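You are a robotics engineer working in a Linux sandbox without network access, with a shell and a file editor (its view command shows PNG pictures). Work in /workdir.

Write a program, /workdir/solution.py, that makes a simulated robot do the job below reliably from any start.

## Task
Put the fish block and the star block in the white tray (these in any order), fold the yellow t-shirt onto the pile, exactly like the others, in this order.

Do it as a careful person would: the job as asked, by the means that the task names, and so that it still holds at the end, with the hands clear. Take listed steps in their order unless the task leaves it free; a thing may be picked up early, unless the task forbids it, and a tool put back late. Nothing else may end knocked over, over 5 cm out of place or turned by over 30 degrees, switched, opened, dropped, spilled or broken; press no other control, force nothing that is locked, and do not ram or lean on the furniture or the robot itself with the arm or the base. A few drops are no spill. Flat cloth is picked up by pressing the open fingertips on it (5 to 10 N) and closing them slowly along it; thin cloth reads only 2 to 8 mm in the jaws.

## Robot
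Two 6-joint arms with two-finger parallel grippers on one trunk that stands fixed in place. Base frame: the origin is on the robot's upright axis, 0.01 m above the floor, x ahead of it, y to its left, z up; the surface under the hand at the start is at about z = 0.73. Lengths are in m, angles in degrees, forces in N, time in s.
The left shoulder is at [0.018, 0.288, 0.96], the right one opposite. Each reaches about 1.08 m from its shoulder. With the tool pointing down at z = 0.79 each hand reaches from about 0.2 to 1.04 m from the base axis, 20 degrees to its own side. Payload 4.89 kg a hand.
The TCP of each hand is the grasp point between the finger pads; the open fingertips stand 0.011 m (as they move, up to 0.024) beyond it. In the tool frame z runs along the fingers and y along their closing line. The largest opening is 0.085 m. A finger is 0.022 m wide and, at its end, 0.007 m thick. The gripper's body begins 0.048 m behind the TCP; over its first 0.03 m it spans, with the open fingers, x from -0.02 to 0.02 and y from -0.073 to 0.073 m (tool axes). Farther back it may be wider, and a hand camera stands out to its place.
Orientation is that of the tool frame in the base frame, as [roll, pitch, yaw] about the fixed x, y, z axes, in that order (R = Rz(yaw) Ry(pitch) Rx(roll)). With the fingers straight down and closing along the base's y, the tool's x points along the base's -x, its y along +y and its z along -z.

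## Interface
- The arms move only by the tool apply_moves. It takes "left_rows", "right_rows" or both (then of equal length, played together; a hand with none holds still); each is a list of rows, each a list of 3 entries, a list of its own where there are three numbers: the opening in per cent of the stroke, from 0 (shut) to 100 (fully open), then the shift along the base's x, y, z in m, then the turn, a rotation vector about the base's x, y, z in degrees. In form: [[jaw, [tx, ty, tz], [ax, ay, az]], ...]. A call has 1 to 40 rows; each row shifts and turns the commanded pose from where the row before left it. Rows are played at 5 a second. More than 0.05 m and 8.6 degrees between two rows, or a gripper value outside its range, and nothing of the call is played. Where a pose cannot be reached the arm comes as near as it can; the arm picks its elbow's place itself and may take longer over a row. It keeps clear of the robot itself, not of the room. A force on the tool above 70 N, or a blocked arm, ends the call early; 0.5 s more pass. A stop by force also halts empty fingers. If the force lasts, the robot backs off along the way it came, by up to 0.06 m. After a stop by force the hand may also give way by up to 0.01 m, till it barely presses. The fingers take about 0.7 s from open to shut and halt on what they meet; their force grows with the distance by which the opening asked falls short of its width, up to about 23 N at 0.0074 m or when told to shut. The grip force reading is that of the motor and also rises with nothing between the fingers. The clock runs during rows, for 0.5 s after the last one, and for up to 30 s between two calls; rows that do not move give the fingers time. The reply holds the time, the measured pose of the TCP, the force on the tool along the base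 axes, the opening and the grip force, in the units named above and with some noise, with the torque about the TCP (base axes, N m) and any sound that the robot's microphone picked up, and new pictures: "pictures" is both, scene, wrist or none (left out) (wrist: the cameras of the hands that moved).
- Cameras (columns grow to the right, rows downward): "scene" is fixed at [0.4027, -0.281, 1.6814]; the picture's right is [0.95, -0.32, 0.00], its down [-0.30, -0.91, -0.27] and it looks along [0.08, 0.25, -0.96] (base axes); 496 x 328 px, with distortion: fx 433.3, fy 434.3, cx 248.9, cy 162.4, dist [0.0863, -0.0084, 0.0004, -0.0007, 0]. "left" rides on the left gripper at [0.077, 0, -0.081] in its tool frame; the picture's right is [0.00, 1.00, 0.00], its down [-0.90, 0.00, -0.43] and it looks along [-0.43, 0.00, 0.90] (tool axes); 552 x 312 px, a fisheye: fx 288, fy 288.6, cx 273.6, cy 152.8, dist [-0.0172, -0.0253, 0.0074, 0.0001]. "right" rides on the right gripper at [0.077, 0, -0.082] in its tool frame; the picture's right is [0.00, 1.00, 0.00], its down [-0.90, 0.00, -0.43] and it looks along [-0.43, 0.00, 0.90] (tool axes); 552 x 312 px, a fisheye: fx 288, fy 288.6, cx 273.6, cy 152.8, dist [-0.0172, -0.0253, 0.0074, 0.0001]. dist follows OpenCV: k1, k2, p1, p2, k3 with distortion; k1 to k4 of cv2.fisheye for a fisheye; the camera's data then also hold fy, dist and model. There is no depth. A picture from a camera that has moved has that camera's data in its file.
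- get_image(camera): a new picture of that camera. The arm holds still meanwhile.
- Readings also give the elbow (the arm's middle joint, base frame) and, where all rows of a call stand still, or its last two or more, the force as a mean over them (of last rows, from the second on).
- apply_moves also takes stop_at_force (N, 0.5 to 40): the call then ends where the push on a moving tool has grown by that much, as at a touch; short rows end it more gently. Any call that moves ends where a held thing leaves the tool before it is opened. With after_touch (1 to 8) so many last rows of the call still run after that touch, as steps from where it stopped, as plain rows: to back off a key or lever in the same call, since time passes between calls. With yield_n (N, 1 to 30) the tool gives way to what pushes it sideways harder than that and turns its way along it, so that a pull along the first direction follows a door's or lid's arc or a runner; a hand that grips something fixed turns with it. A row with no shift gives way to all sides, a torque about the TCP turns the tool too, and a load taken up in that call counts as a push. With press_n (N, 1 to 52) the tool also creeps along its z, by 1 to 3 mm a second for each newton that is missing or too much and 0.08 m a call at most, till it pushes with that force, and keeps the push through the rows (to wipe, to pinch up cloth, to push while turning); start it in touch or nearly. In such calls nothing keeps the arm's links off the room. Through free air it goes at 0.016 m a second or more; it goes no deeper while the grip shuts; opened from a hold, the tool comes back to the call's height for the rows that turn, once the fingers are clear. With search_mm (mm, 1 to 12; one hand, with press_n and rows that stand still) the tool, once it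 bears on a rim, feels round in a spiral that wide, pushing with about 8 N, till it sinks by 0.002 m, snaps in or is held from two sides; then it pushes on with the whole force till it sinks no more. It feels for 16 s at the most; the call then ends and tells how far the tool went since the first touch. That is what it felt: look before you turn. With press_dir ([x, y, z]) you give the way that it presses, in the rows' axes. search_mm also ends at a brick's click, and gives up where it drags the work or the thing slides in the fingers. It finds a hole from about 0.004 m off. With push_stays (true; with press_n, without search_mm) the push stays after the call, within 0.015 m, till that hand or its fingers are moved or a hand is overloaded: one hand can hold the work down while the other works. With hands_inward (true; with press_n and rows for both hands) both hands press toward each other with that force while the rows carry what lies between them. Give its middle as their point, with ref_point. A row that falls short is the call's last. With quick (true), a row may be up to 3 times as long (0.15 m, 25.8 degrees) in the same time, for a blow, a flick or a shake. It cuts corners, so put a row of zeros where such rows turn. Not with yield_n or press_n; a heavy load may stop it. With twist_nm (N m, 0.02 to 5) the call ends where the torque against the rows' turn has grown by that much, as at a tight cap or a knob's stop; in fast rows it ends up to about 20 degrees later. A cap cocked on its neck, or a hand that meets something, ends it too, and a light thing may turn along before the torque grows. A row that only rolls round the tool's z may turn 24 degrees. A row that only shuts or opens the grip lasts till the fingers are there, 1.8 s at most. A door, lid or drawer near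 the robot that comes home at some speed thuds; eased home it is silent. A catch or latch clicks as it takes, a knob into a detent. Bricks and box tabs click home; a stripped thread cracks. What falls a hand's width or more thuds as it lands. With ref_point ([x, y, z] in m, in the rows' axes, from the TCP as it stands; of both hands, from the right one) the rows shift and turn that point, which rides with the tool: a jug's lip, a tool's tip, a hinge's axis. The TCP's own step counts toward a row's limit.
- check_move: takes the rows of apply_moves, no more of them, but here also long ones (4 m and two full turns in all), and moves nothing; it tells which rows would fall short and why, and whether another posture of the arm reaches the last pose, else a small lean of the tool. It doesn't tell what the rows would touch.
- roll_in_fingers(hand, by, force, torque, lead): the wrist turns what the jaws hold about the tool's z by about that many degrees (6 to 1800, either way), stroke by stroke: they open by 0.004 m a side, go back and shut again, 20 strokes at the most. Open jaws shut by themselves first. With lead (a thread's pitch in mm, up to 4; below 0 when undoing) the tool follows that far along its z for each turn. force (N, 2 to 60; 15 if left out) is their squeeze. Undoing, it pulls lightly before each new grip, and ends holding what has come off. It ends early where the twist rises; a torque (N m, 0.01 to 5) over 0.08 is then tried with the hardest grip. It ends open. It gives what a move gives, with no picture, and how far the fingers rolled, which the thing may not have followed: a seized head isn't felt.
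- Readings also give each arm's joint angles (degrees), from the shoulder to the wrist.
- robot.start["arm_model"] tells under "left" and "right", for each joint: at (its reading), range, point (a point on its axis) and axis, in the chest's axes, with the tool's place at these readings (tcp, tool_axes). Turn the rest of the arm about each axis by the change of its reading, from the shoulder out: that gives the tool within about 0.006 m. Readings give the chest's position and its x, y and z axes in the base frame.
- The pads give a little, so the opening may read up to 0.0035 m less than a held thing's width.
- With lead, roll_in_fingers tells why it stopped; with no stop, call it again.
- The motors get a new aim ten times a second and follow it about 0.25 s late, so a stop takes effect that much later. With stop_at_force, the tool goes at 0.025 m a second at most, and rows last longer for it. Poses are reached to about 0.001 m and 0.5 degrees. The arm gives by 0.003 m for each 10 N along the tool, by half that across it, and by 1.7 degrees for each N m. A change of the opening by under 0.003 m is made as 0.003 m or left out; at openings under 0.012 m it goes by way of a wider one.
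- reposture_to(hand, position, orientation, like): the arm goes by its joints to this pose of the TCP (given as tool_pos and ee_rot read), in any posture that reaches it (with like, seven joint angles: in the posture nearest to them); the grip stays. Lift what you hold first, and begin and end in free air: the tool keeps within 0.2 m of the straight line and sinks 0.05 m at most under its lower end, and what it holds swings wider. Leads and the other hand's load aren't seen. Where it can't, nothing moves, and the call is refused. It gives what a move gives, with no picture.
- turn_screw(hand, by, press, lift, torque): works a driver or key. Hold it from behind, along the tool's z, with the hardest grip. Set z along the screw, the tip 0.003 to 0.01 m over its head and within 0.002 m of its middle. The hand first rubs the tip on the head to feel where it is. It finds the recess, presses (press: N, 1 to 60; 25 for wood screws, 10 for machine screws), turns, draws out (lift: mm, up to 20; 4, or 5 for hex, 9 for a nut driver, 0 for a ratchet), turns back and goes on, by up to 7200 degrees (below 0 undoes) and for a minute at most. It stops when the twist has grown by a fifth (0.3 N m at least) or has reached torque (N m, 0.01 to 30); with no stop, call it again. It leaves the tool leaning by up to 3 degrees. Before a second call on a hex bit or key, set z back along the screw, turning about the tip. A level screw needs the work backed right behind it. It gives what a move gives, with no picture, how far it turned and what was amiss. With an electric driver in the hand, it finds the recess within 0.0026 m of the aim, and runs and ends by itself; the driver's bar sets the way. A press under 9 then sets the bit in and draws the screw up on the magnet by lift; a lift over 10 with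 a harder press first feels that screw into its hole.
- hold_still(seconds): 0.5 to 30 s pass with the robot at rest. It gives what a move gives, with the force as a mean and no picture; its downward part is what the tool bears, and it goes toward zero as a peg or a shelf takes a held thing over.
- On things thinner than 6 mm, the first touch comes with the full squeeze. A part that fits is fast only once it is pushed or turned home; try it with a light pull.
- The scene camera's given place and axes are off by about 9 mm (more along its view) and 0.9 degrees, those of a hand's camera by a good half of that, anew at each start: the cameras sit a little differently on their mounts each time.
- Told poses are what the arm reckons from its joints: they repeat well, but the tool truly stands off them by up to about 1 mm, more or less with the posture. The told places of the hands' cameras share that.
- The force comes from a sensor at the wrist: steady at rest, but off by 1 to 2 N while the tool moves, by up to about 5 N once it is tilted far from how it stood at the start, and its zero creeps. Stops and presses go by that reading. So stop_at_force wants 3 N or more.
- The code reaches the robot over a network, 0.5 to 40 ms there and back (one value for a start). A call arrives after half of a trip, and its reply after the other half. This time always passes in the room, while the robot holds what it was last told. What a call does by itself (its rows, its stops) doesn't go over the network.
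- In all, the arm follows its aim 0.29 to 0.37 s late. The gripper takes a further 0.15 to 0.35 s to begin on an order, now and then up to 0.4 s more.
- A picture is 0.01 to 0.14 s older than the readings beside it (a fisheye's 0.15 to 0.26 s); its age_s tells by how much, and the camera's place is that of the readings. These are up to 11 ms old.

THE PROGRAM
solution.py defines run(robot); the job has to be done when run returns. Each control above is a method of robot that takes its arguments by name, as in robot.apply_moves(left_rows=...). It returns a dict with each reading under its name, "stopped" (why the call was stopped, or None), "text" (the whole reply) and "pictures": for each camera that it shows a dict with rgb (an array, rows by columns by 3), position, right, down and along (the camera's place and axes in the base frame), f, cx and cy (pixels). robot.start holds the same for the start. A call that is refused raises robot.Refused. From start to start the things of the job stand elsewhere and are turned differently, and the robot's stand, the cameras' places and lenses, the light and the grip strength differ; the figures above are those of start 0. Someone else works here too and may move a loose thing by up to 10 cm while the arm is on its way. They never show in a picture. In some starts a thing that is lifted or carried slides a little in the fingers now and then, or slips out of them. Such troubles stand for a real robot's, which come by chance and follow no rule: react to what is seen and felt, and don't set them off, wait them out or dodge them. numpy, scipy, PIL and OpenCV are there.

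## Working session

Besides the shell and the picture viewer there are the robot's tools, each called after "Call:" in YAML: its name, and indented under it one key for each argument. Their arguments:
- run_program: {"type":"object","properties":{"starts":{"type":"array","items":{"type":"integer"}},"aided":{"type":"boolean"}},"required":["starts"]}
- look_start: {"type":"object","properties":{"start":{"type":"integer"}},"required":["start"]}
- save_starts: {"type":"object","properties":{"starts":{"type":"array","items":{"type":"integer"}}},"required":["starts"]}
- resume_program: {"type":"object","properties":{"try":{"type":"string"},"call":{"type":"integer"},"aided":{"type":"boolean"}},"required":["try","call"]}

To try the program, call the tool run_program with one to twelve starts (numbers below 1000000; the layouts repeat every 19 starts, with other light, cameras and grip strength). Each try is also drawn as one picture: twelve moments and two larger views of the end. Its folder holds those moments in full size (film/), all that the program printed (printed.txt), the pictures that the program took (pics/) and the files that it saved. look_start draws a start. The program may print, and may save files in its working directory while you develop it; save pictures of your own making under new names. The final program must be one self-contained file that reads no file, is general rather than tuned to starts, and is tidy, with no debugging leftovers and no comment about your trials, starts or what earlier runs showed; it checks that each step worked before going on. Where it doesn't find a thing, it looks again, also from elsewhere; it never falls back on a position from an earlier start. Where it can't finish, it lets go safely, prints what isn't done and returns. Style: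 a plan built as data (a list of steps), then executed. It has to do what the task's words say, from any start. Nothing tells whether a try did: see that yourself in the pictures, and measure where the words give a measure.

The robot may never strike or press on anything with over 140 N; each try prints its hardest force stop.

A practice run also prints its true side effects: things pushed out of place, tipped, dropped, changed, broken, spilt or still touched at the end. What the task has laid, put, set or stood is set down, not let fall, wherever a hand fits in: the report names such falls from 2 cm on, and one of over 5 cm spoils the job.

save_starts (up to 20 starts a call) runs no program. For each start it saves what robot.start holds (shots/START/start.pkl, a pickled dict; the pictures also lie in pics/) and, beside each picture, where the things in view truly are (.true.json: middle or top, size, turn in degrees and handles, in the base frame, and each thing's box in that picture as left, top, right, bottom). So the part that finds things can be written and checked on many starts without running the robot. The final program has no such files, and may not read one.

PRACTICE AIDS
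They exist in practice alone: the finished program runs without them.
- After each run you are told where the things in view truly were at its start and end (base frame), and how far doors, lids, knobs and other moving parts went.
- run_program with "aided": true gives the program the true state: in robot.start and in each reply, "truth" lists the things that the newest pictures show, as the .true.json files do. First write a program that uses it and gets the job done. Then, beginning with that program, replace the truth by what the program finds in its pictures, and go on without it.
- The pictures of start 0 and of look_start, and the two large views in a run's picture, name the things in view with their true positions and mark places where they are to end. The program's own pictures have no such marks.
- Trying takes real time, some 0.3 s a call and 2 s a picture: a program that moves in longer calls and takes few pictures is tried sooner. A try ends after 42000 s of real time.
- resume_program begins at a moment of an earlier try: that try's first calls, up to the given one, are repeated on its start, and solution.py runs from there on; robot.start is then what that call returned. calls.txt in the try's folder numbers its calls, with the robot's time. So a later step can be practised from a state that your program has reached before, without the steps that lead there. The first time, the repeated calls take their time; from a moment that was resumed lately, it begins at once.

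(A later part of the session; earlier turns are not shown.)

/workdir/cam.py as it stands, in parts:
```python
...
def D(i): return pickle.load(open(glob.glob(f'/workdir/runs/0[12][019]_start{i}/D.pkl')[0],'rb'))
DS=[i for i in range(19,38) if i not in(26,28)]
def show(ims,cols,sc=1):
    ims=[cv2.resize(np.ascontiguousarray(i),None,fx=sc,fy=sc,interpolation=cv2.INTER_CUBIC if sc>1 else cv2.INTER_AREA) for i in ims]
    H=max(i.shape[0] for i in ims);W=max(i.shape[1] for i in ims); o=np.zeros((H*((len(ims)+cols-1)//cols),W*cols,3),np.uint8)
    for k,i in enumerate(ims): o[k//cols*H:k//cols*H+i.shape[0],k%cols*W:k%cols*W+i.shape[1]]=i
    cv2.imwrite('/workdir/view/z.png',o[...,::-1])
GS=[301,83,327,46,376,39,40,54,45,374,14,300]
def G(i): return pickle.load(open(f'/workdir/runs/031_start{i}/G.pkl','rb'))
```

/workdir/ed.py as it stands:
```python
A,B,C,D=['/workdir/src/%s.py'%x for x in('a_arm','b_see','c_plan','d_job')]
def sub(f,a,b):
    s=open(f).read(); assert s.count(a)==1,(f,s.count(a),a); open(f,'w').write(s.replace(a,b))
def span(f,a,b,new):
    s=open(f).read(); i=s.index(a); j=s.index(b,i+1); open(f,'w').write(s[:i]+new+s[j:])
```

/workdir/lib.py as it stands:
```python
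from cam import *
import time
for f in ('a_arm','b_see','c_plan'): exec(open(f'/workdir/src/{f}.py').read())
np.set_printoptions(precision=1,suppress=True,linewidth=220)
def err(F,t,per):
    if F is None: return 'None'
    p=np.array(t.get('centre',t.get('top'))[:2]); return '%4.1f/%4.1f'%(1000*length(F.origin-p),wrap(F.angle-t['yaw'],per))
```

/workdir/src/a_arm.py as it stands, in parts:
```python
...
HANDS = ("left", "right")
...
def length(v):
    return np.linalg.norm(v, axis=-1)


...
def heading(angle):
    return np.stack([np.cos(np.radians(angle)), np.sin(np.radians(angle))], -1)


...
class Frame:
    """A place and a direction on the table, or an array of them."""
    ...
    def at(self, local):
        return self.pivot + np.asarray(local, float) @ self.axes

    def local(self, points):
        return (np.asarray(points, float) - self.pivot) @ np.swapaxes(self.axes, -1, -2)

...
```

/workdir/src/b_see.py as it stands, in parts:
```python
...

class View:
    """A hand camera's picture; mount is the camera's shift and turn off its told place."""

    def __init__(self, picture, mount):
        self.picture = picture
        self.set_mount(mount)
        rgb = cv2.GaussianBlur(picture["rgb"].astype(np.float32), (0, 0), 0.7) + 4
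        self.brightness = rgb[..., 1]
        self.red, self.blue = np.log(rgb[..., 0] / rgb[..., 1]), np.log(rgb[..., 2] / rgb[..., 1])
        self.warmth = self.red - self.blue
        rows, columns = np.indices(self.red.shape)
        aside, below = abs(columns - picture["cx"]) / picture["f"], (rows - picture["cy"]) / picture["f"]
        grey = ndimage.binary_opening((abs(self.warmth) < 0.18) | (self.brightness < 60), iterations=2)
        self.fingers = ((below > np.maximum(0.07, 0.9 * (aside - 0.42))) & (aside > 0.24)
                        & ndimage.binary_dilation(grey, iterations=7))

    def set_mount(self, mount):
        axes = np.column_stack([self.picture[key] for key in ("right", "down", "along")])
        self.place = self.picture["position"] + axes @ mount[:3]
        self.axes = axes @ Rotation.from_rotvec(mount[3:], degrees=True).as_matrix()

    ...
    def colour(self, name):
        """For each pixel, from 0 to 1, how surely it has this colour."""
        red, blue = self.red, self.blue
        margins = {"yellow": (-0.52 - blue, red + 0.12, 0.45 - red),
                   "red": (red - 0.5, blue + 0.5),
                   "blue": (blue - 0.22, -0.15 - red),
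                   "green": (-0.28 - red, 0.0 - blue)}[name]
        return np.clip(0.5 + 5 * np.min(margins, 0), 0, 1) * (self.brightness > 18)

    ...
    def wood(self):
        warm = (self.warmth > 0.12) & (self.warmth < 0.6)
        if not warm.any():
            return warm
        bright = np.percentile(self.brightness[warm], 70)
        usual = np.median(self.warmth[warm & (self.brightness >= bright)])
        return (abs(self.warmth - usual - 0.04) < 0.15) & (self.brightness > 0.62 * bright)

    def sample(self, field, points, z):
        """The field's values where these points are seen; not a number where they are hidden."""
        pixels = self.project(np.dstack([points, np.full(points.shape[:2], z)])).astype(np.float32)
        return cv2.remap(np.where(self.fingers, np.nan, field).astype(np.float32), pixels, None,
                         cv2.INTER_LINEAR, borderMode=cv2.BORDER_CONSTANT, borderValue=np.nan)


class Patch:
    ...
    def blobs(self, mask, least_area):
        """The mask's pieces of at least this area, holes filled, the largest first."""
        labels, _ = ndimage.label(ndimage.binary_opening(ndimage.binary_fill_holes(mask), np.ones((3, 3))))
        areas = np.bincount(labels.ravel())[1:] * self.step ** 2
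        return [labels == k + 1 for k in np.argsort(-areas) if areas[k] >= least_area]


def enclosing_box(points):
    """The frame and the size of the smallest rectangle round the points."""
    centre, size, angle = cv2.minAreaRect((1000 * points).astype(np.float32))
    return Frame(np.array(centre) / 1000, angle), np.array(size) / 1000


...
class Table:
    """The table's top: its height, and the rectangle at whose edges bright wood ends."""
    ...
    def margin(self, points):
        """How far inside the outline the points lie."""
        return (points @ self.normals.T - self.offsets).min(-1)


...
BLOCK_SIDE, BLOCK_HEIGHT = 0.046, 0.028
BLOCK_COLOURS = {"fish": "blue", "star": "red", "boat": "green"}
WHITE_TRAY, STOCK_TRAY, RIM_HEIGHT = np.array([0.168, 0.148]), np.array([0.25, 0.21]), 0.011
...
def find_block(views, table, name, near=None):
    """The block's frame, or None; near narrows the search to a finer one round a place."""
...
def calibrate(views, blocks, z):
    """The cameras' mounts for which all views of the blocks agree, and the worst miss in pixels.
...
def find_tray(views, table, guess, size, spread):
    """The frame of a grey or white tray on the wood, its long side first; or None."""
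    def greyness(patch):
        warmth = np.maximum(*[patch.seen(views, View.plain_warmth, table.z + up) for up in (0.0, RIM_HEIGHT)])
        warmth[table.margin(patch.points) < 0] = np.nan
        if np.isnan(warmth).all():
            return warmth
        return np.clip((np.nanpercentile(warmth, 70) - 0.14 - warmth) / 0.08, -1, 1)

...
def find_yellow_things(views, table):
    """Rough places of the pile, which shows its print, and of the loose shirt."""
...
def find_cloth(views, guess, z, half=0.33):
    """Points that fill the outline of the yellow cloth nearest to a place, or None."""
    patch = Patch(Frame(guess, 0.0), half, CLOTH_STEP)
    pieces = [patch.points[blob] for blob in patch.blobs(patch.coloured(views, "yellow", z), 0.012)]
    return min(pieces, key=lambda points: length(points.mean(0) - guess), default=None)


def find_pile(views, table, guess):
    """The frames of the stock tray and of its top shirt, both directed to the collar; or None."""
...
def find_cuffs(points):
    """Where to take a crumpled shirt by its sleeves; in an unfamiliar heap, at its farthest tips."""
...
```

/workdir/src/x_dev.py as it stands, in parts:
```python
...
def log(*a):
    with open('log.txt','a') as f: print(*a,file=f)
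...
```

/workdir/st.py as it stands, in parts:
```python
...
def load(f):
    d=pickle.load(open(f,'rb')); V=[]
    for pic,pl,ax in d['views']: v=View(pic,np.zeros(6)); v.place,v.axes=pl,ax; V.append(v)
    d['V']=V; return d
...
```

View /workdir/view/z.png

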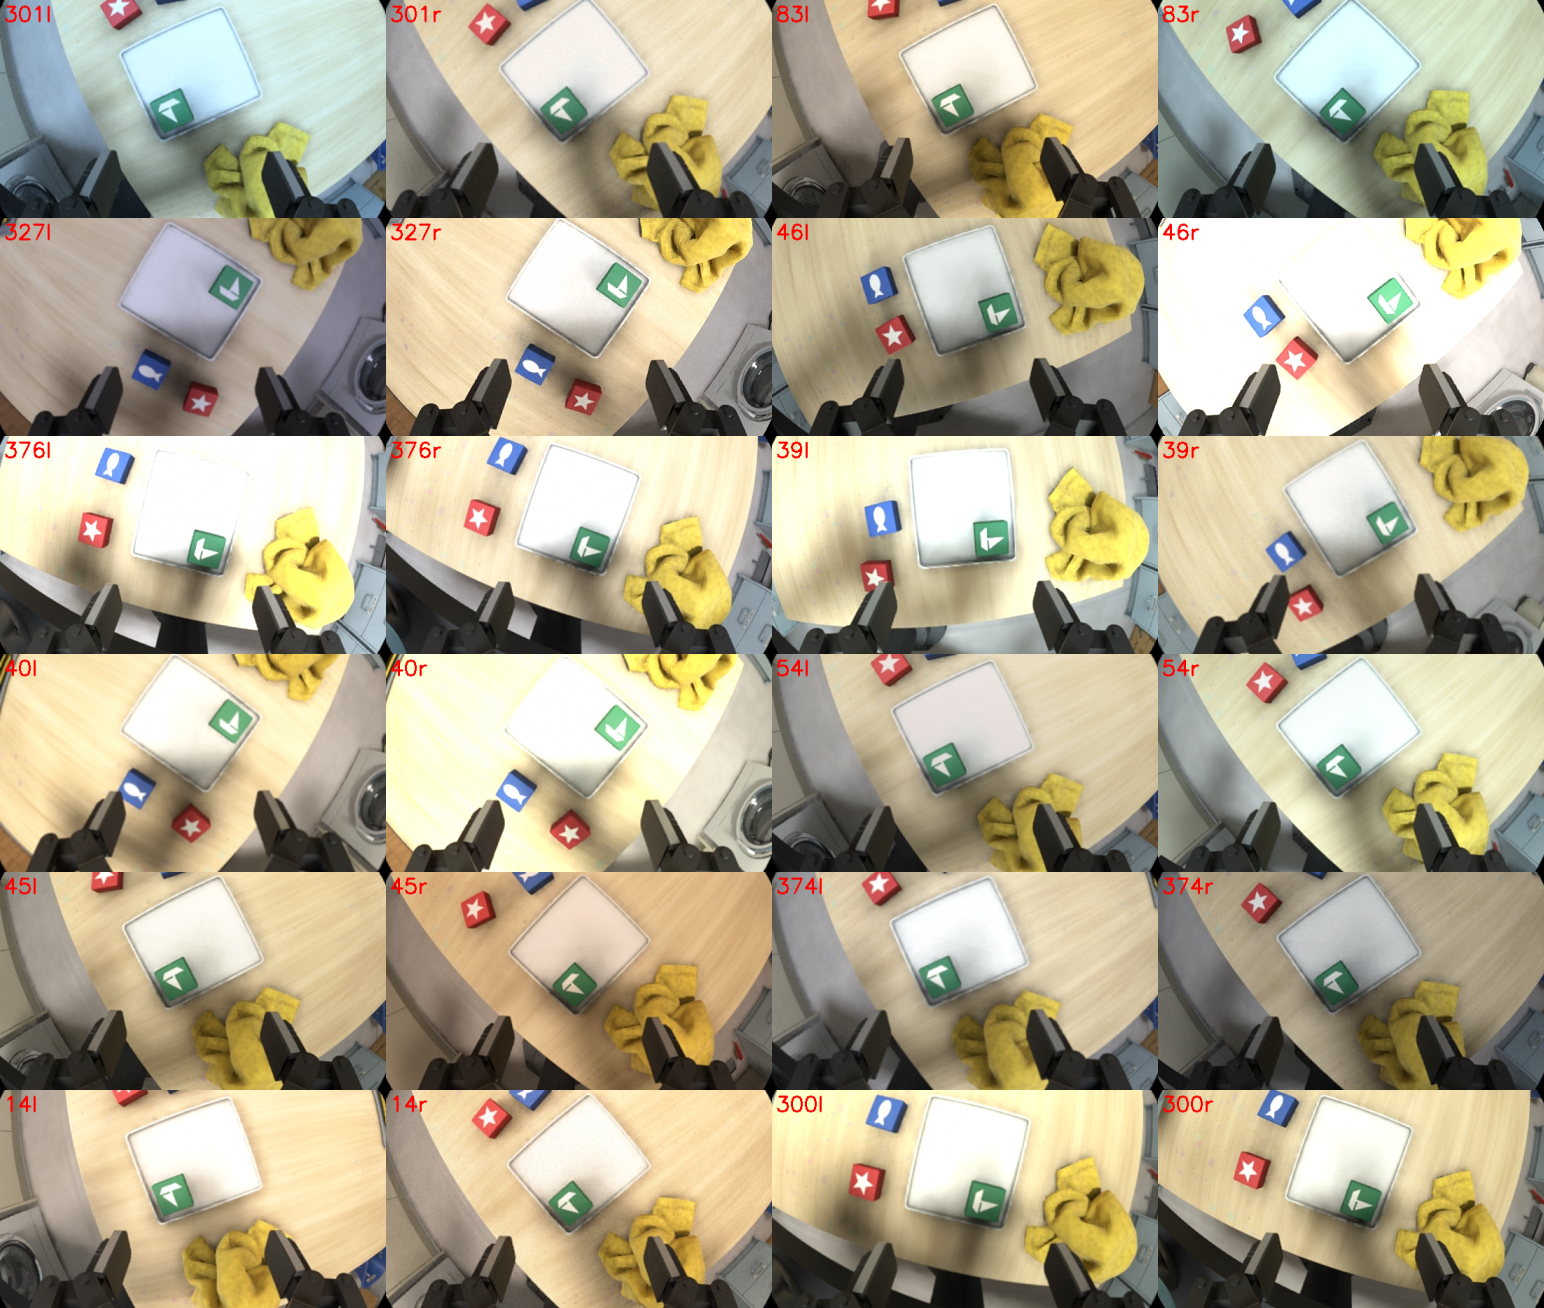

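```bash
cd /workdir && cat > t14.py <<'E'
from lib import *
ims=[]
for i in [301,83,46,376,40,45]:
    g=G(i)
    for p in g['survey']:
        im=p['rgb'].copy(); cv2.putText(im,f'{i}',(5,30),0,1,(255,0,0),2); ims.append(im)
show(ims,6,.55)
E
python t14.py
```

```text
(no output)
```

View /workdir/view/z.png

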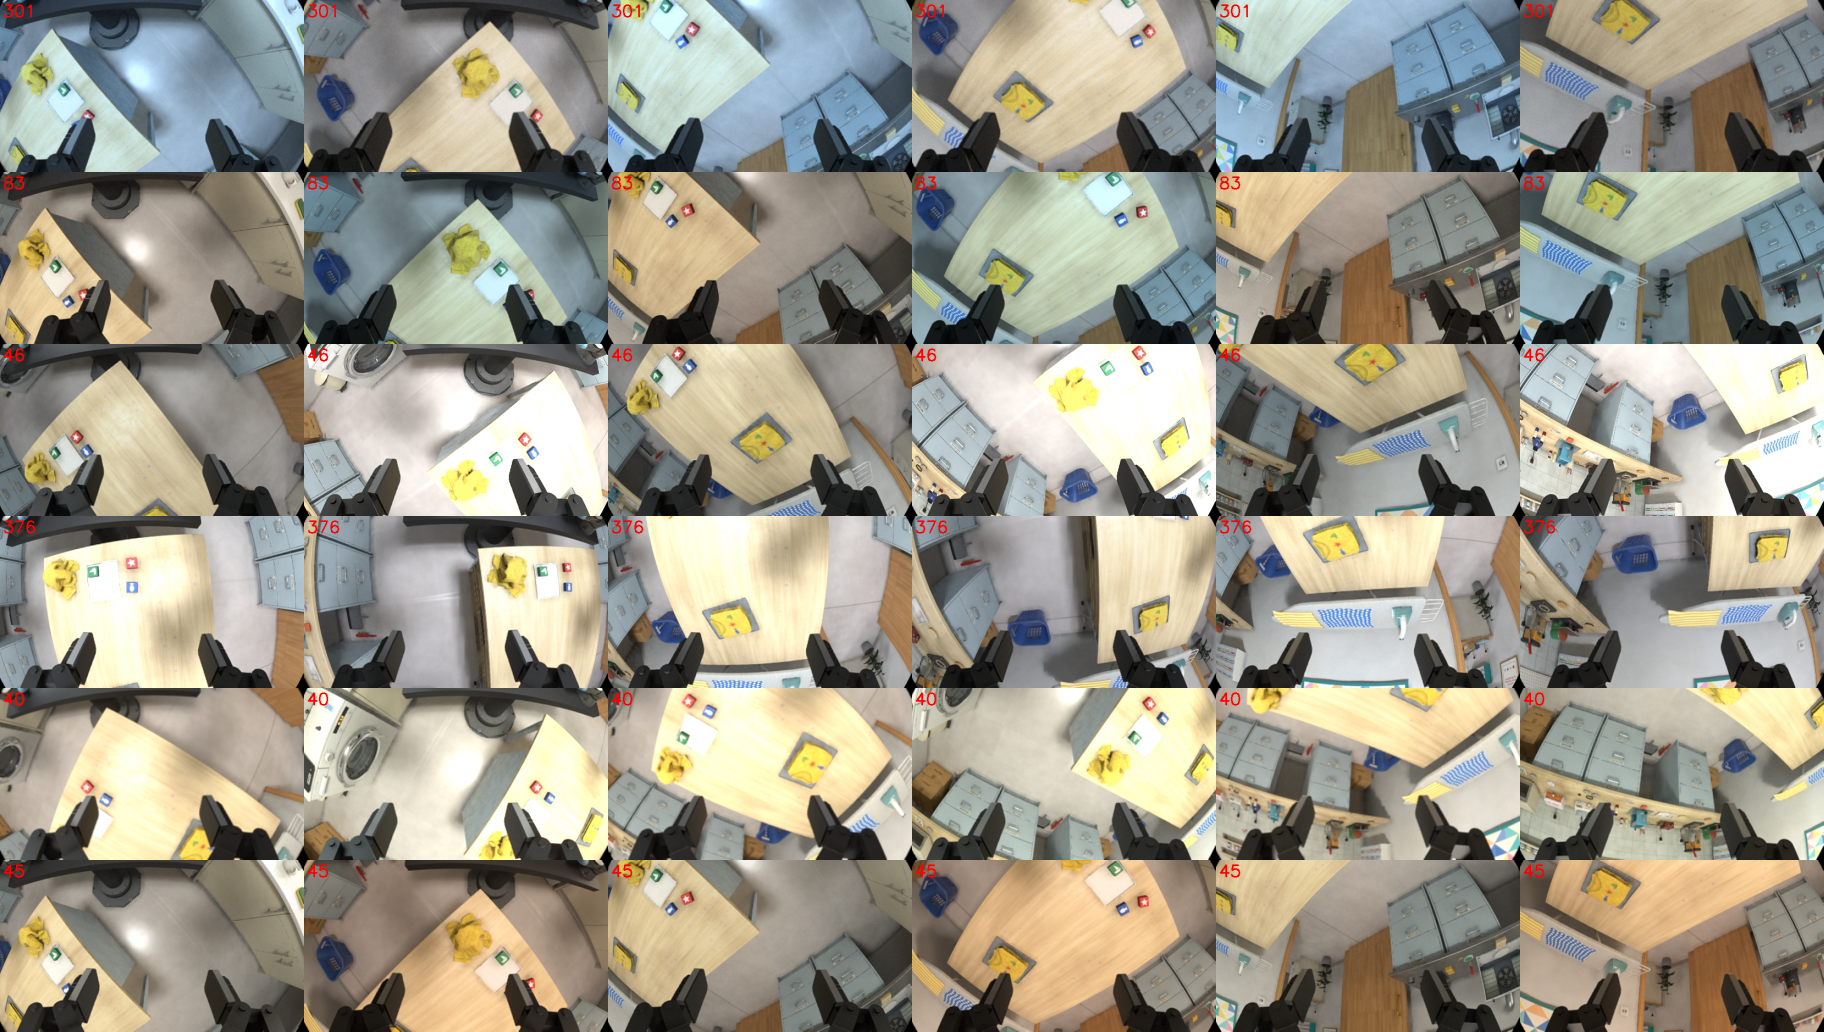

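```bash
cd /workdir && cat > t14.py <<'E'
from lib import *
np.set_printoptions(precision=2)
ims=[]
def hist(P):
    rgb=np.concatenate([cv2.GaussianBlur(p['rgb'].astype('f4'),(0,0),1.5).reshape(-1,3) for p in P])
    clip=(rgb.max(1)>248).mean()
    rgb=rgb[(rgb.max(1)<248)&(rgb[:,1]>70)]+4
    t=np.log(rgb[:,[0,2]]/rgb[:,1:2]); e=np.arange(-.5,.505,.01)
    H=ndimage.gaussian_filter(np.histogram2d(*t.T,[e,e])[0],1.5)
    S=H*np.roll(H,(-4,21),(0,1)); k=np.unravel_index(S.argmax(),S.shape)
    return H,e[list(k)]+.005,k,clip
for i in GS+DS:
    P=G(i)['survey'] if i in GS else [p for h,p in D(i)['survey']]
    for s in(0,1):
        H,t,k,clip=hist(P[s::2]); im=np.repeat((255*(H/H.max())**.4).astype('u1')[...,None],3,2); im[k]=[255,0,0]; im[k[0]+4,k[1]-21]=[255,0,0]; im[50,:,1]=90; im[:,50,1]=90
        cv2.putText(im,f'{i} {clip:.2f}',(2,10),0,.35,(255,255,0),1); ims.append(im)
show(ims,10,1.6)
E
python t14.py
```

```text
(no output)
```

View /workdir/view/z.png

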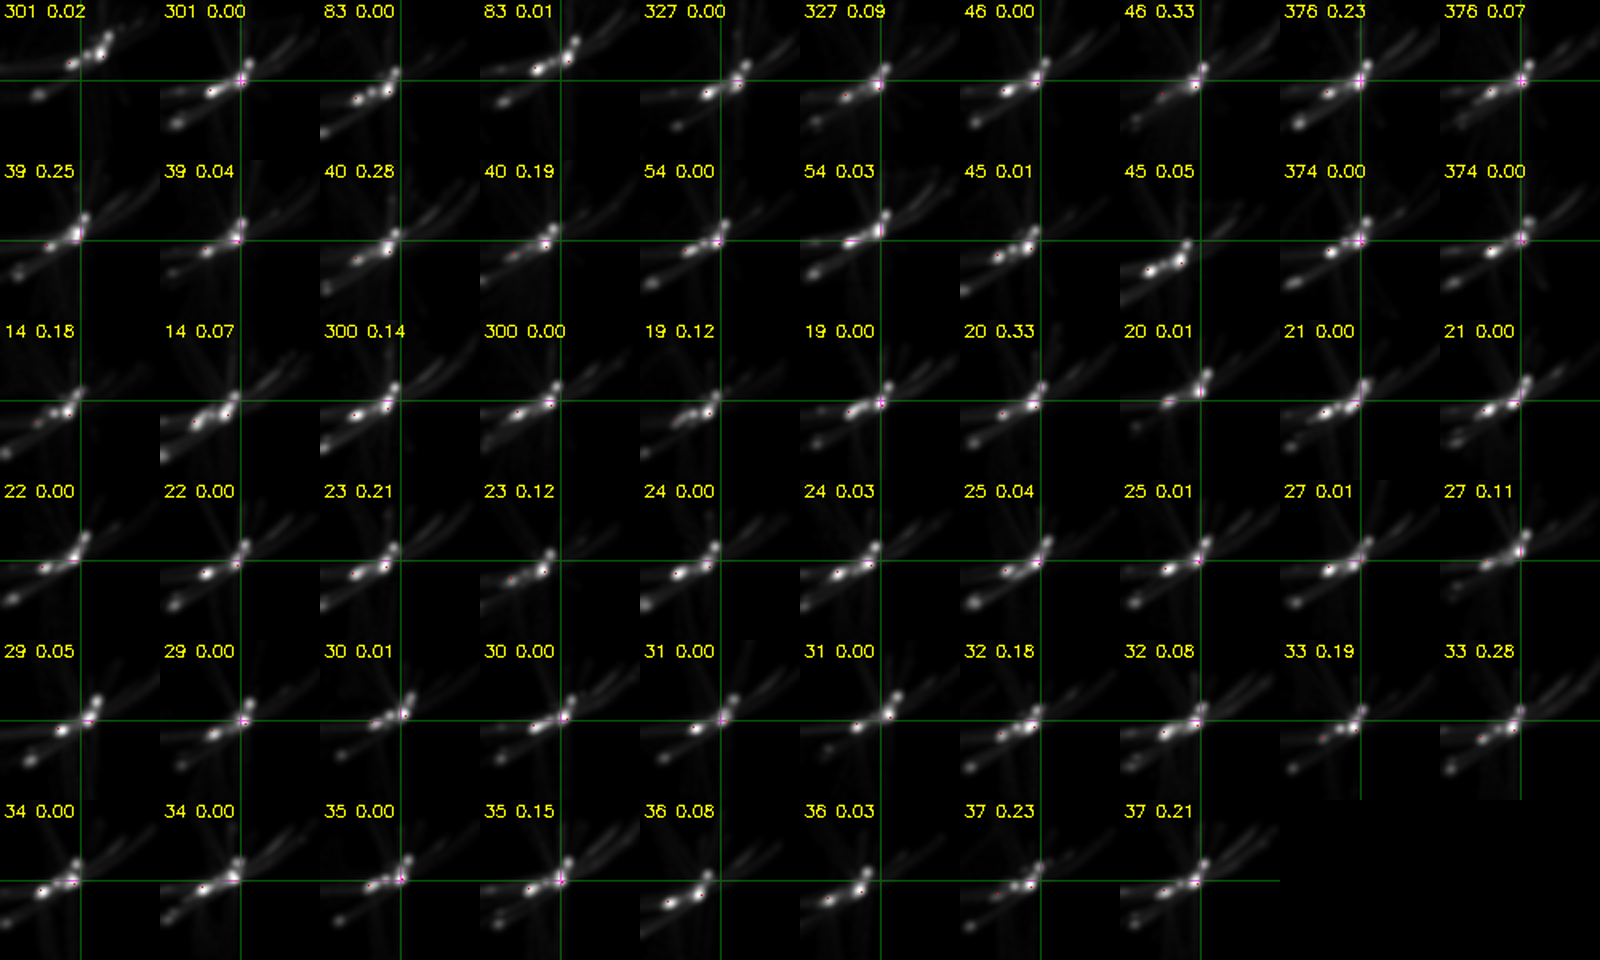

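```bash
cd /workdir && python - <<'E'
from ed import *
span(B,'class View:','        rows, columns = np.indices','''def tints(picture):
    """For each pixel its colours, and the logarithms of its red and its blue over its green."""
    rgb = cv2.GaussianBlur(picture["rgb"].astype(np.float32), (0, 0), 0.7) + 4
    return rgb, np.log(rgb[..., ::2] / rgb[..., 1:2])


def colour_cast(pictures):
    """A camera's tint on grey, from pictures that show much grey floor and much wood."""
    values = np.concatenate([tint[(rgb.max(-1) < 252) & (rgb[..., 1] > 70)] for rgb, tint in map(tints, pictures)])
    ticks = np.arange(-0.6, 0.6, 0.01)
    counts = ndimage.gaussian_filter(np.histogram2d(*values.T, [ticks, ticks])[0], 2.0)
    both = counts * np.roll(counts, (-5, 20), (0, 1))
    return ticks[list(np.unravel_index(both.argmax(), both.shape))] - [0.02, -0.01]


class View:
    """A hand camera's picture; mount is the camera's shift and turn off its told place."""

    def __init__(self, picture, mount, cast):
        self.picture = picture
        self.set_mount(mount)
        rgb, tint = tints(picture)
        self.brightness = rgb[..., 1]
        self.red, self.blue = np.moveaxis(tint - cast * np.clip((258 - rgb.min(-1)) / 20, 0, 1)[..., None], -1, 0)
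        self.warmth = self.red - self.blue
''')
span(B,'        margins = {"yellow"','        return np.clip(0.5 + 5','''        margins = {"yellow": (-0.5 - blue, red + 0.16, 0.42 - red),
                   "red": (red - 0.42, blue + 0.3),
                   "blue": (blue - 0.18, blue - red - 0.32),
                   "green": (-0.24 - red, 0.04 - blue)}[name]
''')
sub(B,'''        return (abs(self.warmth - usual - 0.04) < 0.15) & (self.brightness > 0.62 * bright)''',
'''        return (abs(self.warmth - usual - 0.04) < 0.15) & (self.brightness > 0.62 * bright) | (self.brightness > 254)''')
E
cat > t15.py <<'E'
from lib import *
from multiprocessing import Pool
import sys
WW=pickle.load(open('worlds.pkl','rb'))
def data(i):
    if i in GS:
        g=G(i); return dict(T=g['truth'],survey=g['survey'],cal={h:g[h]['cal'] for h in HANDS},tray={h:g[h]['tray'] for h in HANDS},heap={h:g[h]['heap'] for h in HANDS},pile=(g['pilehand'],g['pile']),pt=g['pt'])
    d=D(i); return dict(T=d['truth'],survey=[p for h,p in d['survey']],cal=d['cal'],tray={d['tray'][0]:d['tray'][1][:1]},heap={d['heap'][0]:d['heap'][1][:1]},pile=d.get('pile'),pt=d.get('pt'))
def one(i):
    d=data(i); T=d['T']; z=T['fish block']['foot_top_z'][0]; at=lambda n:np.array(T[n].get('centre',T[n].get('top'))[:2])
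    K={h:colour_cast(d['survey'][k::2]) for k,h in enumerate(HANDS)}
    V=[View(p,np.zeros(6),K[HANDS[k%2]]) for k,p in enumerate(d['survey'])]; table=Table(V,z)
    k=min((j for j in WW if j%19==i%19),key=lambda j:length(WW[j]['white'][0]-at('white tray')))
    o=[i,'tb %2.0f'%(1000*abs(table.margin(Frame(*WW[k]['table']).at([[0,.4],[.5,0],[.5,.81]]))).max())]
    B={n:find_block(V,table,n) for n in BLOCK_COLOURS}; o+=[err(B[n],T[n+' block'],90)[:2] for n in B]
    Y=find_yellow_things(V,table); o+=[Y and int(1000*length(Y[1]-at('yellow t-shirt')))]
    C={h:[View(p,np.zeros(6),K[h]) for p in d['cal'][h]] for h in HANDS}
    M,w=calibrate(C,{n:at(n+' block')+.005 for n in B},z)
    o+=['| w %.1f'%(w)]
    for h in HANDS: o+=[err(find_block(C[h][1:2]+C[h][3:],table,n,at(n+' block')),T[n+' block'],90)[:4] for n in BLOCK_COLOURS]
    o+=['| tray']+[err(find_tray([View(P[0],M[h],K[h])],table,at('boat block'),WHITE_TRAY,.08),T['white tray'],180) for h,P in d['tray'].items() if P]
    o+=['| heap']
    for h,P in d['heap'].items():
        if P:
            c=find_cuffs(find_cloth([View(P[0],M[h],K[h])],at('yellow t-shirt'),z+.01)); o+=['%.0f'%(1000*length(c-np.array(T['yellow t-shirt']['own_corners'])[2:4,:2]).max())]
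    if d['pile']:
        h,P=d['pile']; V=[View(p,M[h],K[h]) for p in P]; pt=sorted(d['pt'],key=lambda t:-t['centre'][2]); g=np.array(pt[0]['centre'][:2])+.015
        r=find_pile(V,table,g); o+=['| pile']+([err(r[0],pt[-1],360),1000*r[1].local(pt[0]['centre'][:2])] if r else ['None'])
    return o,(M,z,K)
if __name__=='__main__':
    L=[int(a) for a in sys.argv[1:]] or GS+DS
    R=Pool(2).map(one,L)
    for o,_ in R: print(*o)
    if len(L)>20: pickle.dump({i:r[1] for i,r in zip(L,R)},open('cal.pkl','wb'))
E
OMP_NUM_THREADS=1 python t15.py
```

```text
301 tb 16  3  3  2 5 | w 0.6  0.4  1.1  0.5  1.1  2.3  1.1 | tray  1.5/ 0.0  1.1/ 0.0 | heap 198 199 | pile  1.0/90.5 [2.2 0.3]
83 tb  8  8  9 12 19 | w 0.3  1.3  1.0  0.7  1.3  1.4  1.5 | tray  0.1/-1.0  0.1/ 0.0 | heap 198 198 | pile  1.2/90.5 [1.8 0.8]
327 tb 14  4  4  7 14 | w 0.6  0.9  0.1  2.0  1.1  0.9  1.2 | tray  1.0/ 0.0  0.9/ 0.0 | heap 197 199 | pile  0.3/89.5 [3.3 0.5]
46 tb  8  1 14  3 19 | w 0.7  0.5  0.8  1.3  0.7  0.7  1.8 | tray  0.5/-0.5 None | heap 199 198 | pile  1.2/90.0 [1.8 0.6]
376 tb  8  8 10  6 13 | w 0.3  1.1  0.6  1.1  1.4  0.8  1.3 | tray None  0.5/ 0.0 | heap 197 198 | pile  0.9/90.5 [2.8 1.2]
39 tb  2  4 11  6 10 | w 1.2  0.6  1.0  1.1  0.4  0.3  1.9 | tray  0.7/ 0.0  0.7/ 0.0 | heap 200 198 | pile  2.2/90.0 [ 4.8 -0.6]
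40 tb  9  2  5  0 18 | w 1.5  1.0  0.2  1.5  1.3  1.6  1.8 | tray  1.0/-0.5 None | heap 199 199 | pile  0.8/90.0 [ 2.7 -0.8]
54 tb  8  7  7  4 11 | w 1.4  1.2  1.7  1.3  0.8  2.1  2.1 | tray  0.1/ 0.0  0.9/ 0.0 | heap 198 198 | pile  1.7/90.0 [0.7 0.2]
45 tb  7  3  2 12 23 | w 0.8  0.5  1.1  1.4  0.8  1.8  1.4 | tray  1.1/-1.0  1.1/-1.0 | heap 198 199 | pile  1.2/90.0 [1.4 0.6]
374 tb 11 10  6  7 6 | w 0.6  1.2  0.7  1.1  1.8  0.9  0.4 | tray  0.3/ 0.0  1.0/ 0.0 | heap 198 198 | pile  2.1/90.5 [2.9 0.9]
14 tb  4  2  1  5 16 | w 0.6  1.8  1.0  2.2  1.0  1.6  1.0 | tray  0.6/-1.0  0.6/-1.0 | heap 199 199 | pile  0.2/90.0 [ 2.3 -0.2]
300 tb 16  6  9  6 14 | w 0.5  0.5  0.7  1.0  1.1  0.4  0.9 | tray  0.5/-1.0  1.8/-1.0 | heap 198 198 | pile  1.3/90.0 [4.1 0.2]
19 tb  2  5  7  8 18 | w 0.5  0.8  1.4 None  0.5  1.8  0.4 | tray  0.8/ 0.0 | heap 198 | pile  1.1/89.5 [3.6 0.5]
20 tb  6  4  5  2 12 | w 0.9  1.1  0.7  2.1  0.8  5.5 None | tray  1.3/-0.5 | heap 198 | pile  0.8/89.5 [1.8 1.6]
21 tb  6 10  8 10 13 | w 0.8  0.8  1.3 None  0.8  1.2  5.2 | tray  0.7/-0.5 | heap 198
22 tb  6  7  6 12 28 | w 0.3  0.6  0.7  2.7  0.7  0.7  1.6 | tray  1.1/ 0.0 | heap 198 | pile  0.6/90.0 [2.1 0.8]
23 tb  6  6 No 10 8 | w 0.5  0.3 None  3.7  0.3  1.6  1.3 | tray  1.4/ 0.0 | heap 199 | pile  1.0/90.0 [1.7 0.7]
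24 tb  2  4  4  7 8 | w 0.5  0.7  0.9  3.5  0.5  1.6  0.5 | tray  1.4/ 0.0 | heap 197 | pile  0.9/89.5 [3.3 1.9]
25 tb 10 11  9  9 34 | w 0.5  0.6  1.2  0.7  0.3  1.7 None | tray  1.4/ 0.0 | heap 198 | pile  0.3/90.5 [2.7 1.6]
27 tb  6  4 18  7 26 | w 0.7  0.2  0.5  1.5  0.6  0.8 None | tray  1.2/-0.5 | heap 198 | pile  1.7/90.0 [ 2.1 -0.2]
29 tb 14  7 11  7 6 | w 0.7  0.2  0.0  0.8  0.2  0.0 None | tray  0.9/-1.0 | heap 196
30 tb 10  9  7 13 22 | w 0.7  2.0  2.1 None  2.3  1.5  2.6 | tray  3.9/-1.0 | heap 196 | pile  2.0/89.5 [1.4 2. ]
31 tb  6  5  4  7 26 | w 0.3  1.4  1.8  1.3  2.3  1.9 None | tray  0.8/-1.0 | heap 199 | pile  1.2/90.0 [3.8 0.4]
32 tb 10 10  8 10 3 | w 0.8  0.8  0.7 None  0.8  1.4  0.8 | tray  3.3/ 0.0 | heap 198 | pile  0.5/90.0 [2.7 0.5]
33 tb 10  4  4  4 18 | w 2.2  0.5  1.4 None  0.7  1.8  0.7 | tray  1.8/-1.0 | heap 199 | pile  1.0/90.0 [ 2.7 -0.1]
34 tb  6  2  3  7 6 | w 0.6  0.7  1.0 None  1.5  1.5  2.5 | tray  1.5/ 0.0 | heap 195 | pile  3.4/90.5 [4.  3.8]
35 tb  6  3  3  7 14 | w 1.0  1.1  1.6 None  1.1  1.3  1.4 | tray  0.9/ 0.0 | heap 199 | pile  1.3/90.0 [2.5 2.2]
36 tb 14  3 12  7 8 | w 1.6  0.3  0.8  1.6  0.7  1.6 None | tray  1.0/ 0.0 | heap 199 | pile  2.9/90.0 [2.5 3.5]
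37 tb  6 11 11  1 8 | w 2.0  0.7  1.5 None  1.5  1.0  1.1 | tray  1.0/ 0.5 | heap 198 | pile  2.3/90.0 [3.8 0.4]
```

```bash
cd /workdir && python - <<'E'
from ed import *
sub(B,'''        return np.clip((np.nanpercentile(warmth, 70) - 0.14 - warmth) / 0.08, -1, 1)''',
'''        return np.clip(1.8 - 3.6 * warmth / max(np.nanpercentile(warmth, 70), 0.05), -1, 1)''')
E
sed -i "s/\[2:4,:2\]/[3:1:-1,:2]/" t15.py
OMP_NUM_THREADS=1 python t15.py | sed -E 's/ tb.*\| tray/ /'
python - <<'E'
from t15 import *
d=data(23); K={h:colour_cast(d['survey'][k::2]) for k,h in enumerate(HANDS)}; print({h:100*k for h,k in K.items()})
ims=[]
for p in d['cal']['left'][1::2]+d['survey'][:1]:
    v=View(p,np.zeros(6),K['left']); ims+=[p['rgb'],(255*np.dstack([v.colour(n) for n in('red','yellow','blue')])).astype('u1')]
show(ims,2)
E
```

```text
301   1.5/ 0.0  1.1/ 0.0 | heap 8 8 | pile  1.0/90.5 [2.2 0.3]
83   0.1/-1.0  0.1/ 0.0 | heap 7 7 | pile  1.2/90.5 [1.8 0.8]
327   1.0/ 0.0  0.9/ 0.0 | heap 8 10 | pile  0.3/89.5 [3.3 0.5]
46   0.5/-0.5 None | heap 8 8 | pile  1.2/90.0 [1.8 0.6]
376  None  0.5/ 0.0 | heap 7 8 | pile  0.9/90.5 [2.8 1.2]
39   0.7/ 0.0  0.7/ 0.0 | heap 10 8 | pile  2.2/90.0 [ 4.8 -0.6]
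40   0.7/-0.5  0.6/-0.5 | heap 8 9 | pile  0.8/90.0 [ 2.7 -0.8]
54   0.1/ 0.0  0.9/ 0.0 | heap 7 7 | pile  1.7/90.0 [0.7 0.2]
45   1.1/-1.0  1.1/-1.0 | heap 8 8 | pile  1.2/90.0 [1.4 0.6]
374   0.3/ 0.0  1.0/ 0.0 | heap 8 8 | pile  2.1/90.5 [2.9 0.9]
14   1.2/-1.0  0.6/-1.0 | heap 8 8 | pile  0.2/90.0 [ 2.3 -0.2]
300   0.5/-1.0  1.8/-1.0 | heap 8 8 | pile  1.3/90.0 [4.1 0.2]
19   0.8/ 0.0 | heap 8 | pile  1.1/89.5 [3.6 0.5]
20   1.3/-0.5 | heap 8 | pile  0.8/89.5 [1.8 1.6]
21   0.7/-0.5 | heap 7
22   0.7/ 0.0 | heap 8 | pile  0.6/90.0 [2.1 0.8]
23   1.4/ 0.0 | heap 8 | pile  1.0/90.0 [1.7 0.7]
24   1.4/ 0.0 | heap 7 | pile  0.9/89.5 [3.3 1.9]
25   1.4/ 0.0 | heap 8 | pile  0.5/90.5 [2.7 1.6]
27   1.2/-0.5 | heap 7 | pile  1.7/90.0 [ 2.1 -0.2]
29   0.9/-1.0 | heap 6
30   3.1/-0.5 | heap 7 | pile  2.0/89.5 [1.4 2. ]
31   0.8/-1.0 | heap 9 | pile  1.2/90.0 [3.8 0.4]
32   3.3/ 0.0 | heap 7 | pile  0.5/90.0 [2.7 0.5]
33   1.8/-1.0 | heap 8 | pile  1.0/90.0 [ 2.7 -0.1]
34   1.5/ 0.0 | heap 5 | pile  3.1/90.5 [4.  3.8]
35   0.9/ 0.0 | heap 8 | pile  1.3/90.0 [2.5 2.2]
36   1.0/ 0.0 | heap 8 | pile  2.9/90.0 [2.5 3.5]
37   1.0/ 0.5 | heap 8 | pile  2.1/90.0 [3.8 0.4]
{'left': array([ 1., -8.]), 'right': array([  5., -10.])}
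```

View /workdir/view/z.png

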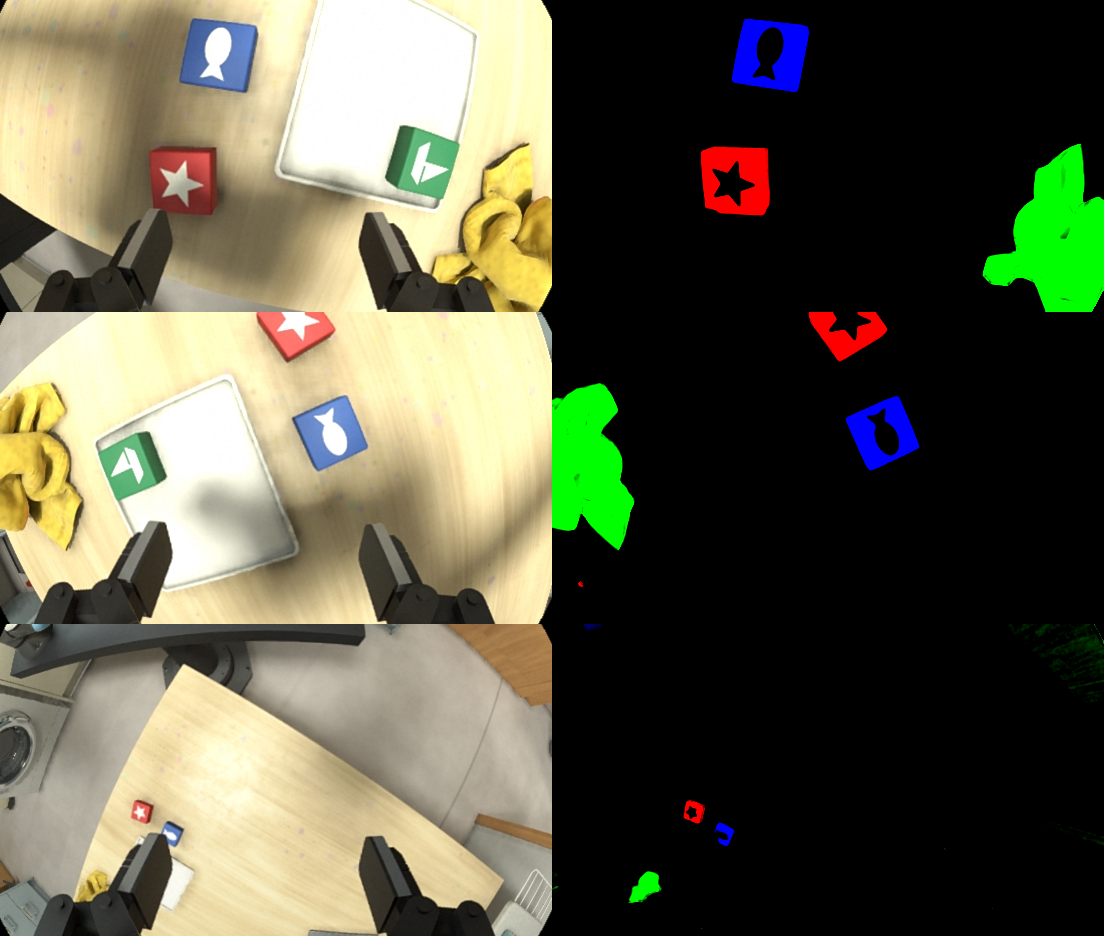

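```bash
cd /workdir && python - <<'E'
from t15 import *
d=data(23); T=d['T']; z=T['fish block']['foot_top_z'][0]; K={h:colour_cast(d['survey'][k::2]) for k,h in enumerate(HANDS)}
V=[View(p,np.zeros(6),K[HANDS[k%2]]) for k,p in enumerate(d['survey'])]; table=Table(V,z); np.set_printoptions(precision=3)
print([h for h,p in D(23)['survey']],T['star block']['centre'])
patch=table.patch
for view in V+[View(p,np.zeros(6),K['left']) for p in d['cal']['left']]:
    sureness = view.colour('red')
    solid = ndimage.binary_erosion(ndimage.binary_fill_holes(ndimage.binary_closing(sureness > 0.3, iterations=4)))
    top, foot = [view.sample(np.maximum(sureness, solid), patch.points, table.z + up) > 0.5 for up in (BLOCK_HEIGHT + 0.001, 0.005)]
    for blob in patch.blobs(top & foot, 0.0003):
        frame, size = enclosing_box(patch.points[blob])
        around = frame.origin + 0.036 * heading(np.arange(0.0, 360.0, 15.0))[None]
        cloth = view.sample(view.colour("yellow"), around, table.z + BLOCK_HEIGHT)
        print(frame.origin,size,blob.sum()*25e-6,table.margin(frame.origin),np.mean(cloth<.5),np.isnan(cloth).mean())
    print('-')
show([np.where(v.fingers[...,None],v.picture['rgb']//2+np.array([100,0,0],'u1'),v.picture['rgb']) for v in V[:4]+[View(p,np.zeros(6),K['left']) for p in d['cal']['left'][1::2]]],2,.8)
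E
```

```text
['left', 'right', 'left', 'right'] [0.586, 0.017, 0.762]
-
-
-
-
[0.59 0.01] [0.04 0.04] 0.001775 0.10113284685915724 1.0 0.0
-
-
[0.582 0.022] [0.043 0.043] 0.0019 0.10680510703200535 1.0 0.0
-
[0.588 0.035] [0.01  0.015] 0.00030000000000000003 0.1210092511024849 0.625 0.375
-
```

View /workdir/view/z.png

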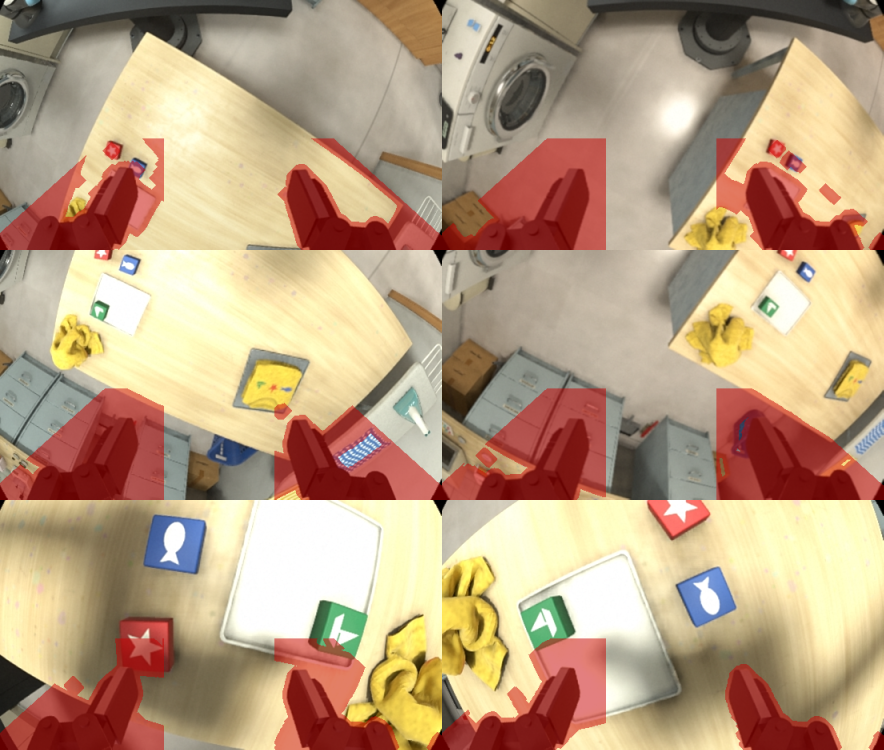

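```bash
cd /workdir && python - <<'E'
from ed import *
sub(B,'(abs(self.warmth) < 0.18) | (self.brightness < 60), iterations=2)','(abs(self.warmth) < 0.18) | (rgb.max(-1) < 64), iterations=2)')
E
OMP_NUM_THREADS=1 python t15.py | sed -E 's/\| heap.*//' | awk 'NR%1==0' | cut -c1-100 | grep -E "No|^23"
python - <<'E'
from t15 import *
for i in GS+DS:
    d=data(i); print(i,['%.2f'%np.mean([(p['rgb'][...,1]>250).mean() for p in d['cal'][h]]) for h in HANDS],['%.2f'%np.mean([(p['rgb'].min(-1)>250).mean() for p in d['cal'][h]]) for h in HANDS],end='; ')
E
```

```text
46 tb  8  1 14  3 19 | w 0.7  0.5  0.8  1.3  0.7  0.7  1.8 | tray  0.5/-0.5 None 
376 tb  8  8 10  6 13 | w 0.3  1.1  0.6  1.1  1.4  0.8  1.3 | tray None  0.5/ 0.0 
19 tb  2  5  7  8 18 | w 0.5  0.8  1.4 None  0.5  1.8  0.4 | tray  0.8/ 0.0 
20 tb  6  4  5  2 12 | w 0.9  1.1  0.7  2.1  0.8  0.8 None | tray  1.3/-0.5 
21 tb  6  7  8 10 13 | w 0.8  0.8  1.3 None  0.8  1.2  5.2 | tray  0.7/-0.5 
23 tb  6  6 No 10 8 | w 0.5  0.3  1.2  3.7  0.3  1.6  1.3 | tray  1.4/ 0.0 
25 tb 10 11  9  9 34 | w 0.5  0.6  1.2  0.7  0.3  1.7 None | tray  1.4/ 0.0 
27 tb  6  4 18  7 26 | w 0.7  0.2  0.5  1.5  0.6  0.8 None | tray  1.2/-0.5 
29 tb 14  7 11  7 6 | w 0.7  0.2  0.0  0.8  0.2  0.0 None | tray  0.9/-1.0 
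30 tb 10  9  7 13 22 | w 0.7  2.0  2.1 None  2.3  1.5  2.6 | tray  3.1/-0.5 
31 tb  6  5  4  7 26 | w 0.3  1.4  1.8  1.3  2.3  1.9 None | tray  0.8/-1.0 
32 tb 10 10  8 10 3 | w 0.8  0.8  0.7 None  0.8  1.4  0.8 | tray  3.3/ 0.0 
33 tb 10  4  4  4 18 | w 2.2  0.5  1.4 None  0.7  1.8  0.7 | tray  1.8/-1.0 
34 tb  6  2  3  7 6 | w 0.6  0.7  1.0 None  1.5  1.3  2.5 | tray  1.5/ 0.0 
35 tb  6  3  3  7 14 | w 1.0  1.1  1.6 None  1.1  1.3  1.4 | tray  0.9/ 0.0 
36 tb 14  9 12  7 8 | w 1.6  0.3  0.8  1.6  0.7  1.1 None | tray  1.0/ 0.0 
37 tb  6 11 11  1 8 | w 2.0  0.7  1.5 None  1.5  1.0  1.1 | tray  1.0/ 0.5 
301 ['0.04', '0.00'] ['0.00', '0.00']; 83 ['0.00', '0.01'] ['0.00', '0.00']; 327 ['0.00', '0.10'] ['0.00', '0.05']; 46 ['0.00', '0.49'] ['0.00', '0.24']; 376 ['0.38', '0.17'] ['0.08', '0.05']; 39 ['0.35', '0.04'] ['0.08', '0.03']; 40 ['0.09', '0.42'] ['0.04', '0.07']; 54 ['0.00', '0.00'] ['0.00', '0.00']; 45 ['0.02', '0.00'] ['0.00', '0.00']; 374 ['0.02', '0.00'] ['0.02', '0.00']; 14 ['0.08', '0.00'] ['0.03', '0.00']; 300 ['0.12', '0.00'] ['0.05', '0.00']; 19 ['0.02', '0.04'] ['0.00', '0.01']; 20 ['0.12', '0.00'] ['0.05', '0.00']; 21 ['0.00', '0.00'] ['0.00', '0.00']; 22 ['0.00', '0.01'] ['0.00', '0.01']; 23 ['0.17', '0.06'] ['0.05', '0.01']; 24 ['0.03', '0.03'] ['0.01', '0.01']; 25 ['0.00', '0.03'] ['0.00', '0.03']; 27 ['0.02', '0.14'] ['0.00', '0.02']; 29 ['0.05', '0.01'] ['0.03', '0.01']; 30 ['0.09', '0.00'] ['0.02', '0.00']; 31 ['0.00', '0.01'] ['0.00', '0.00']; 32 ['0.12', '0.04'] ['0.03', '0.03']; 33 ['0.18', '0.09'] ['0.03', '0.01']; 34 ['0.00', '0.01'] ['0.00', '0.01']; 35 ['0.05', '0.11'] ['0.01', '0.04']; 36 ['0.00', '0.01'] ['0.00', '0.00']; 37 ['0.32', '0.06'] ['0.05', '0.04']; 
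```

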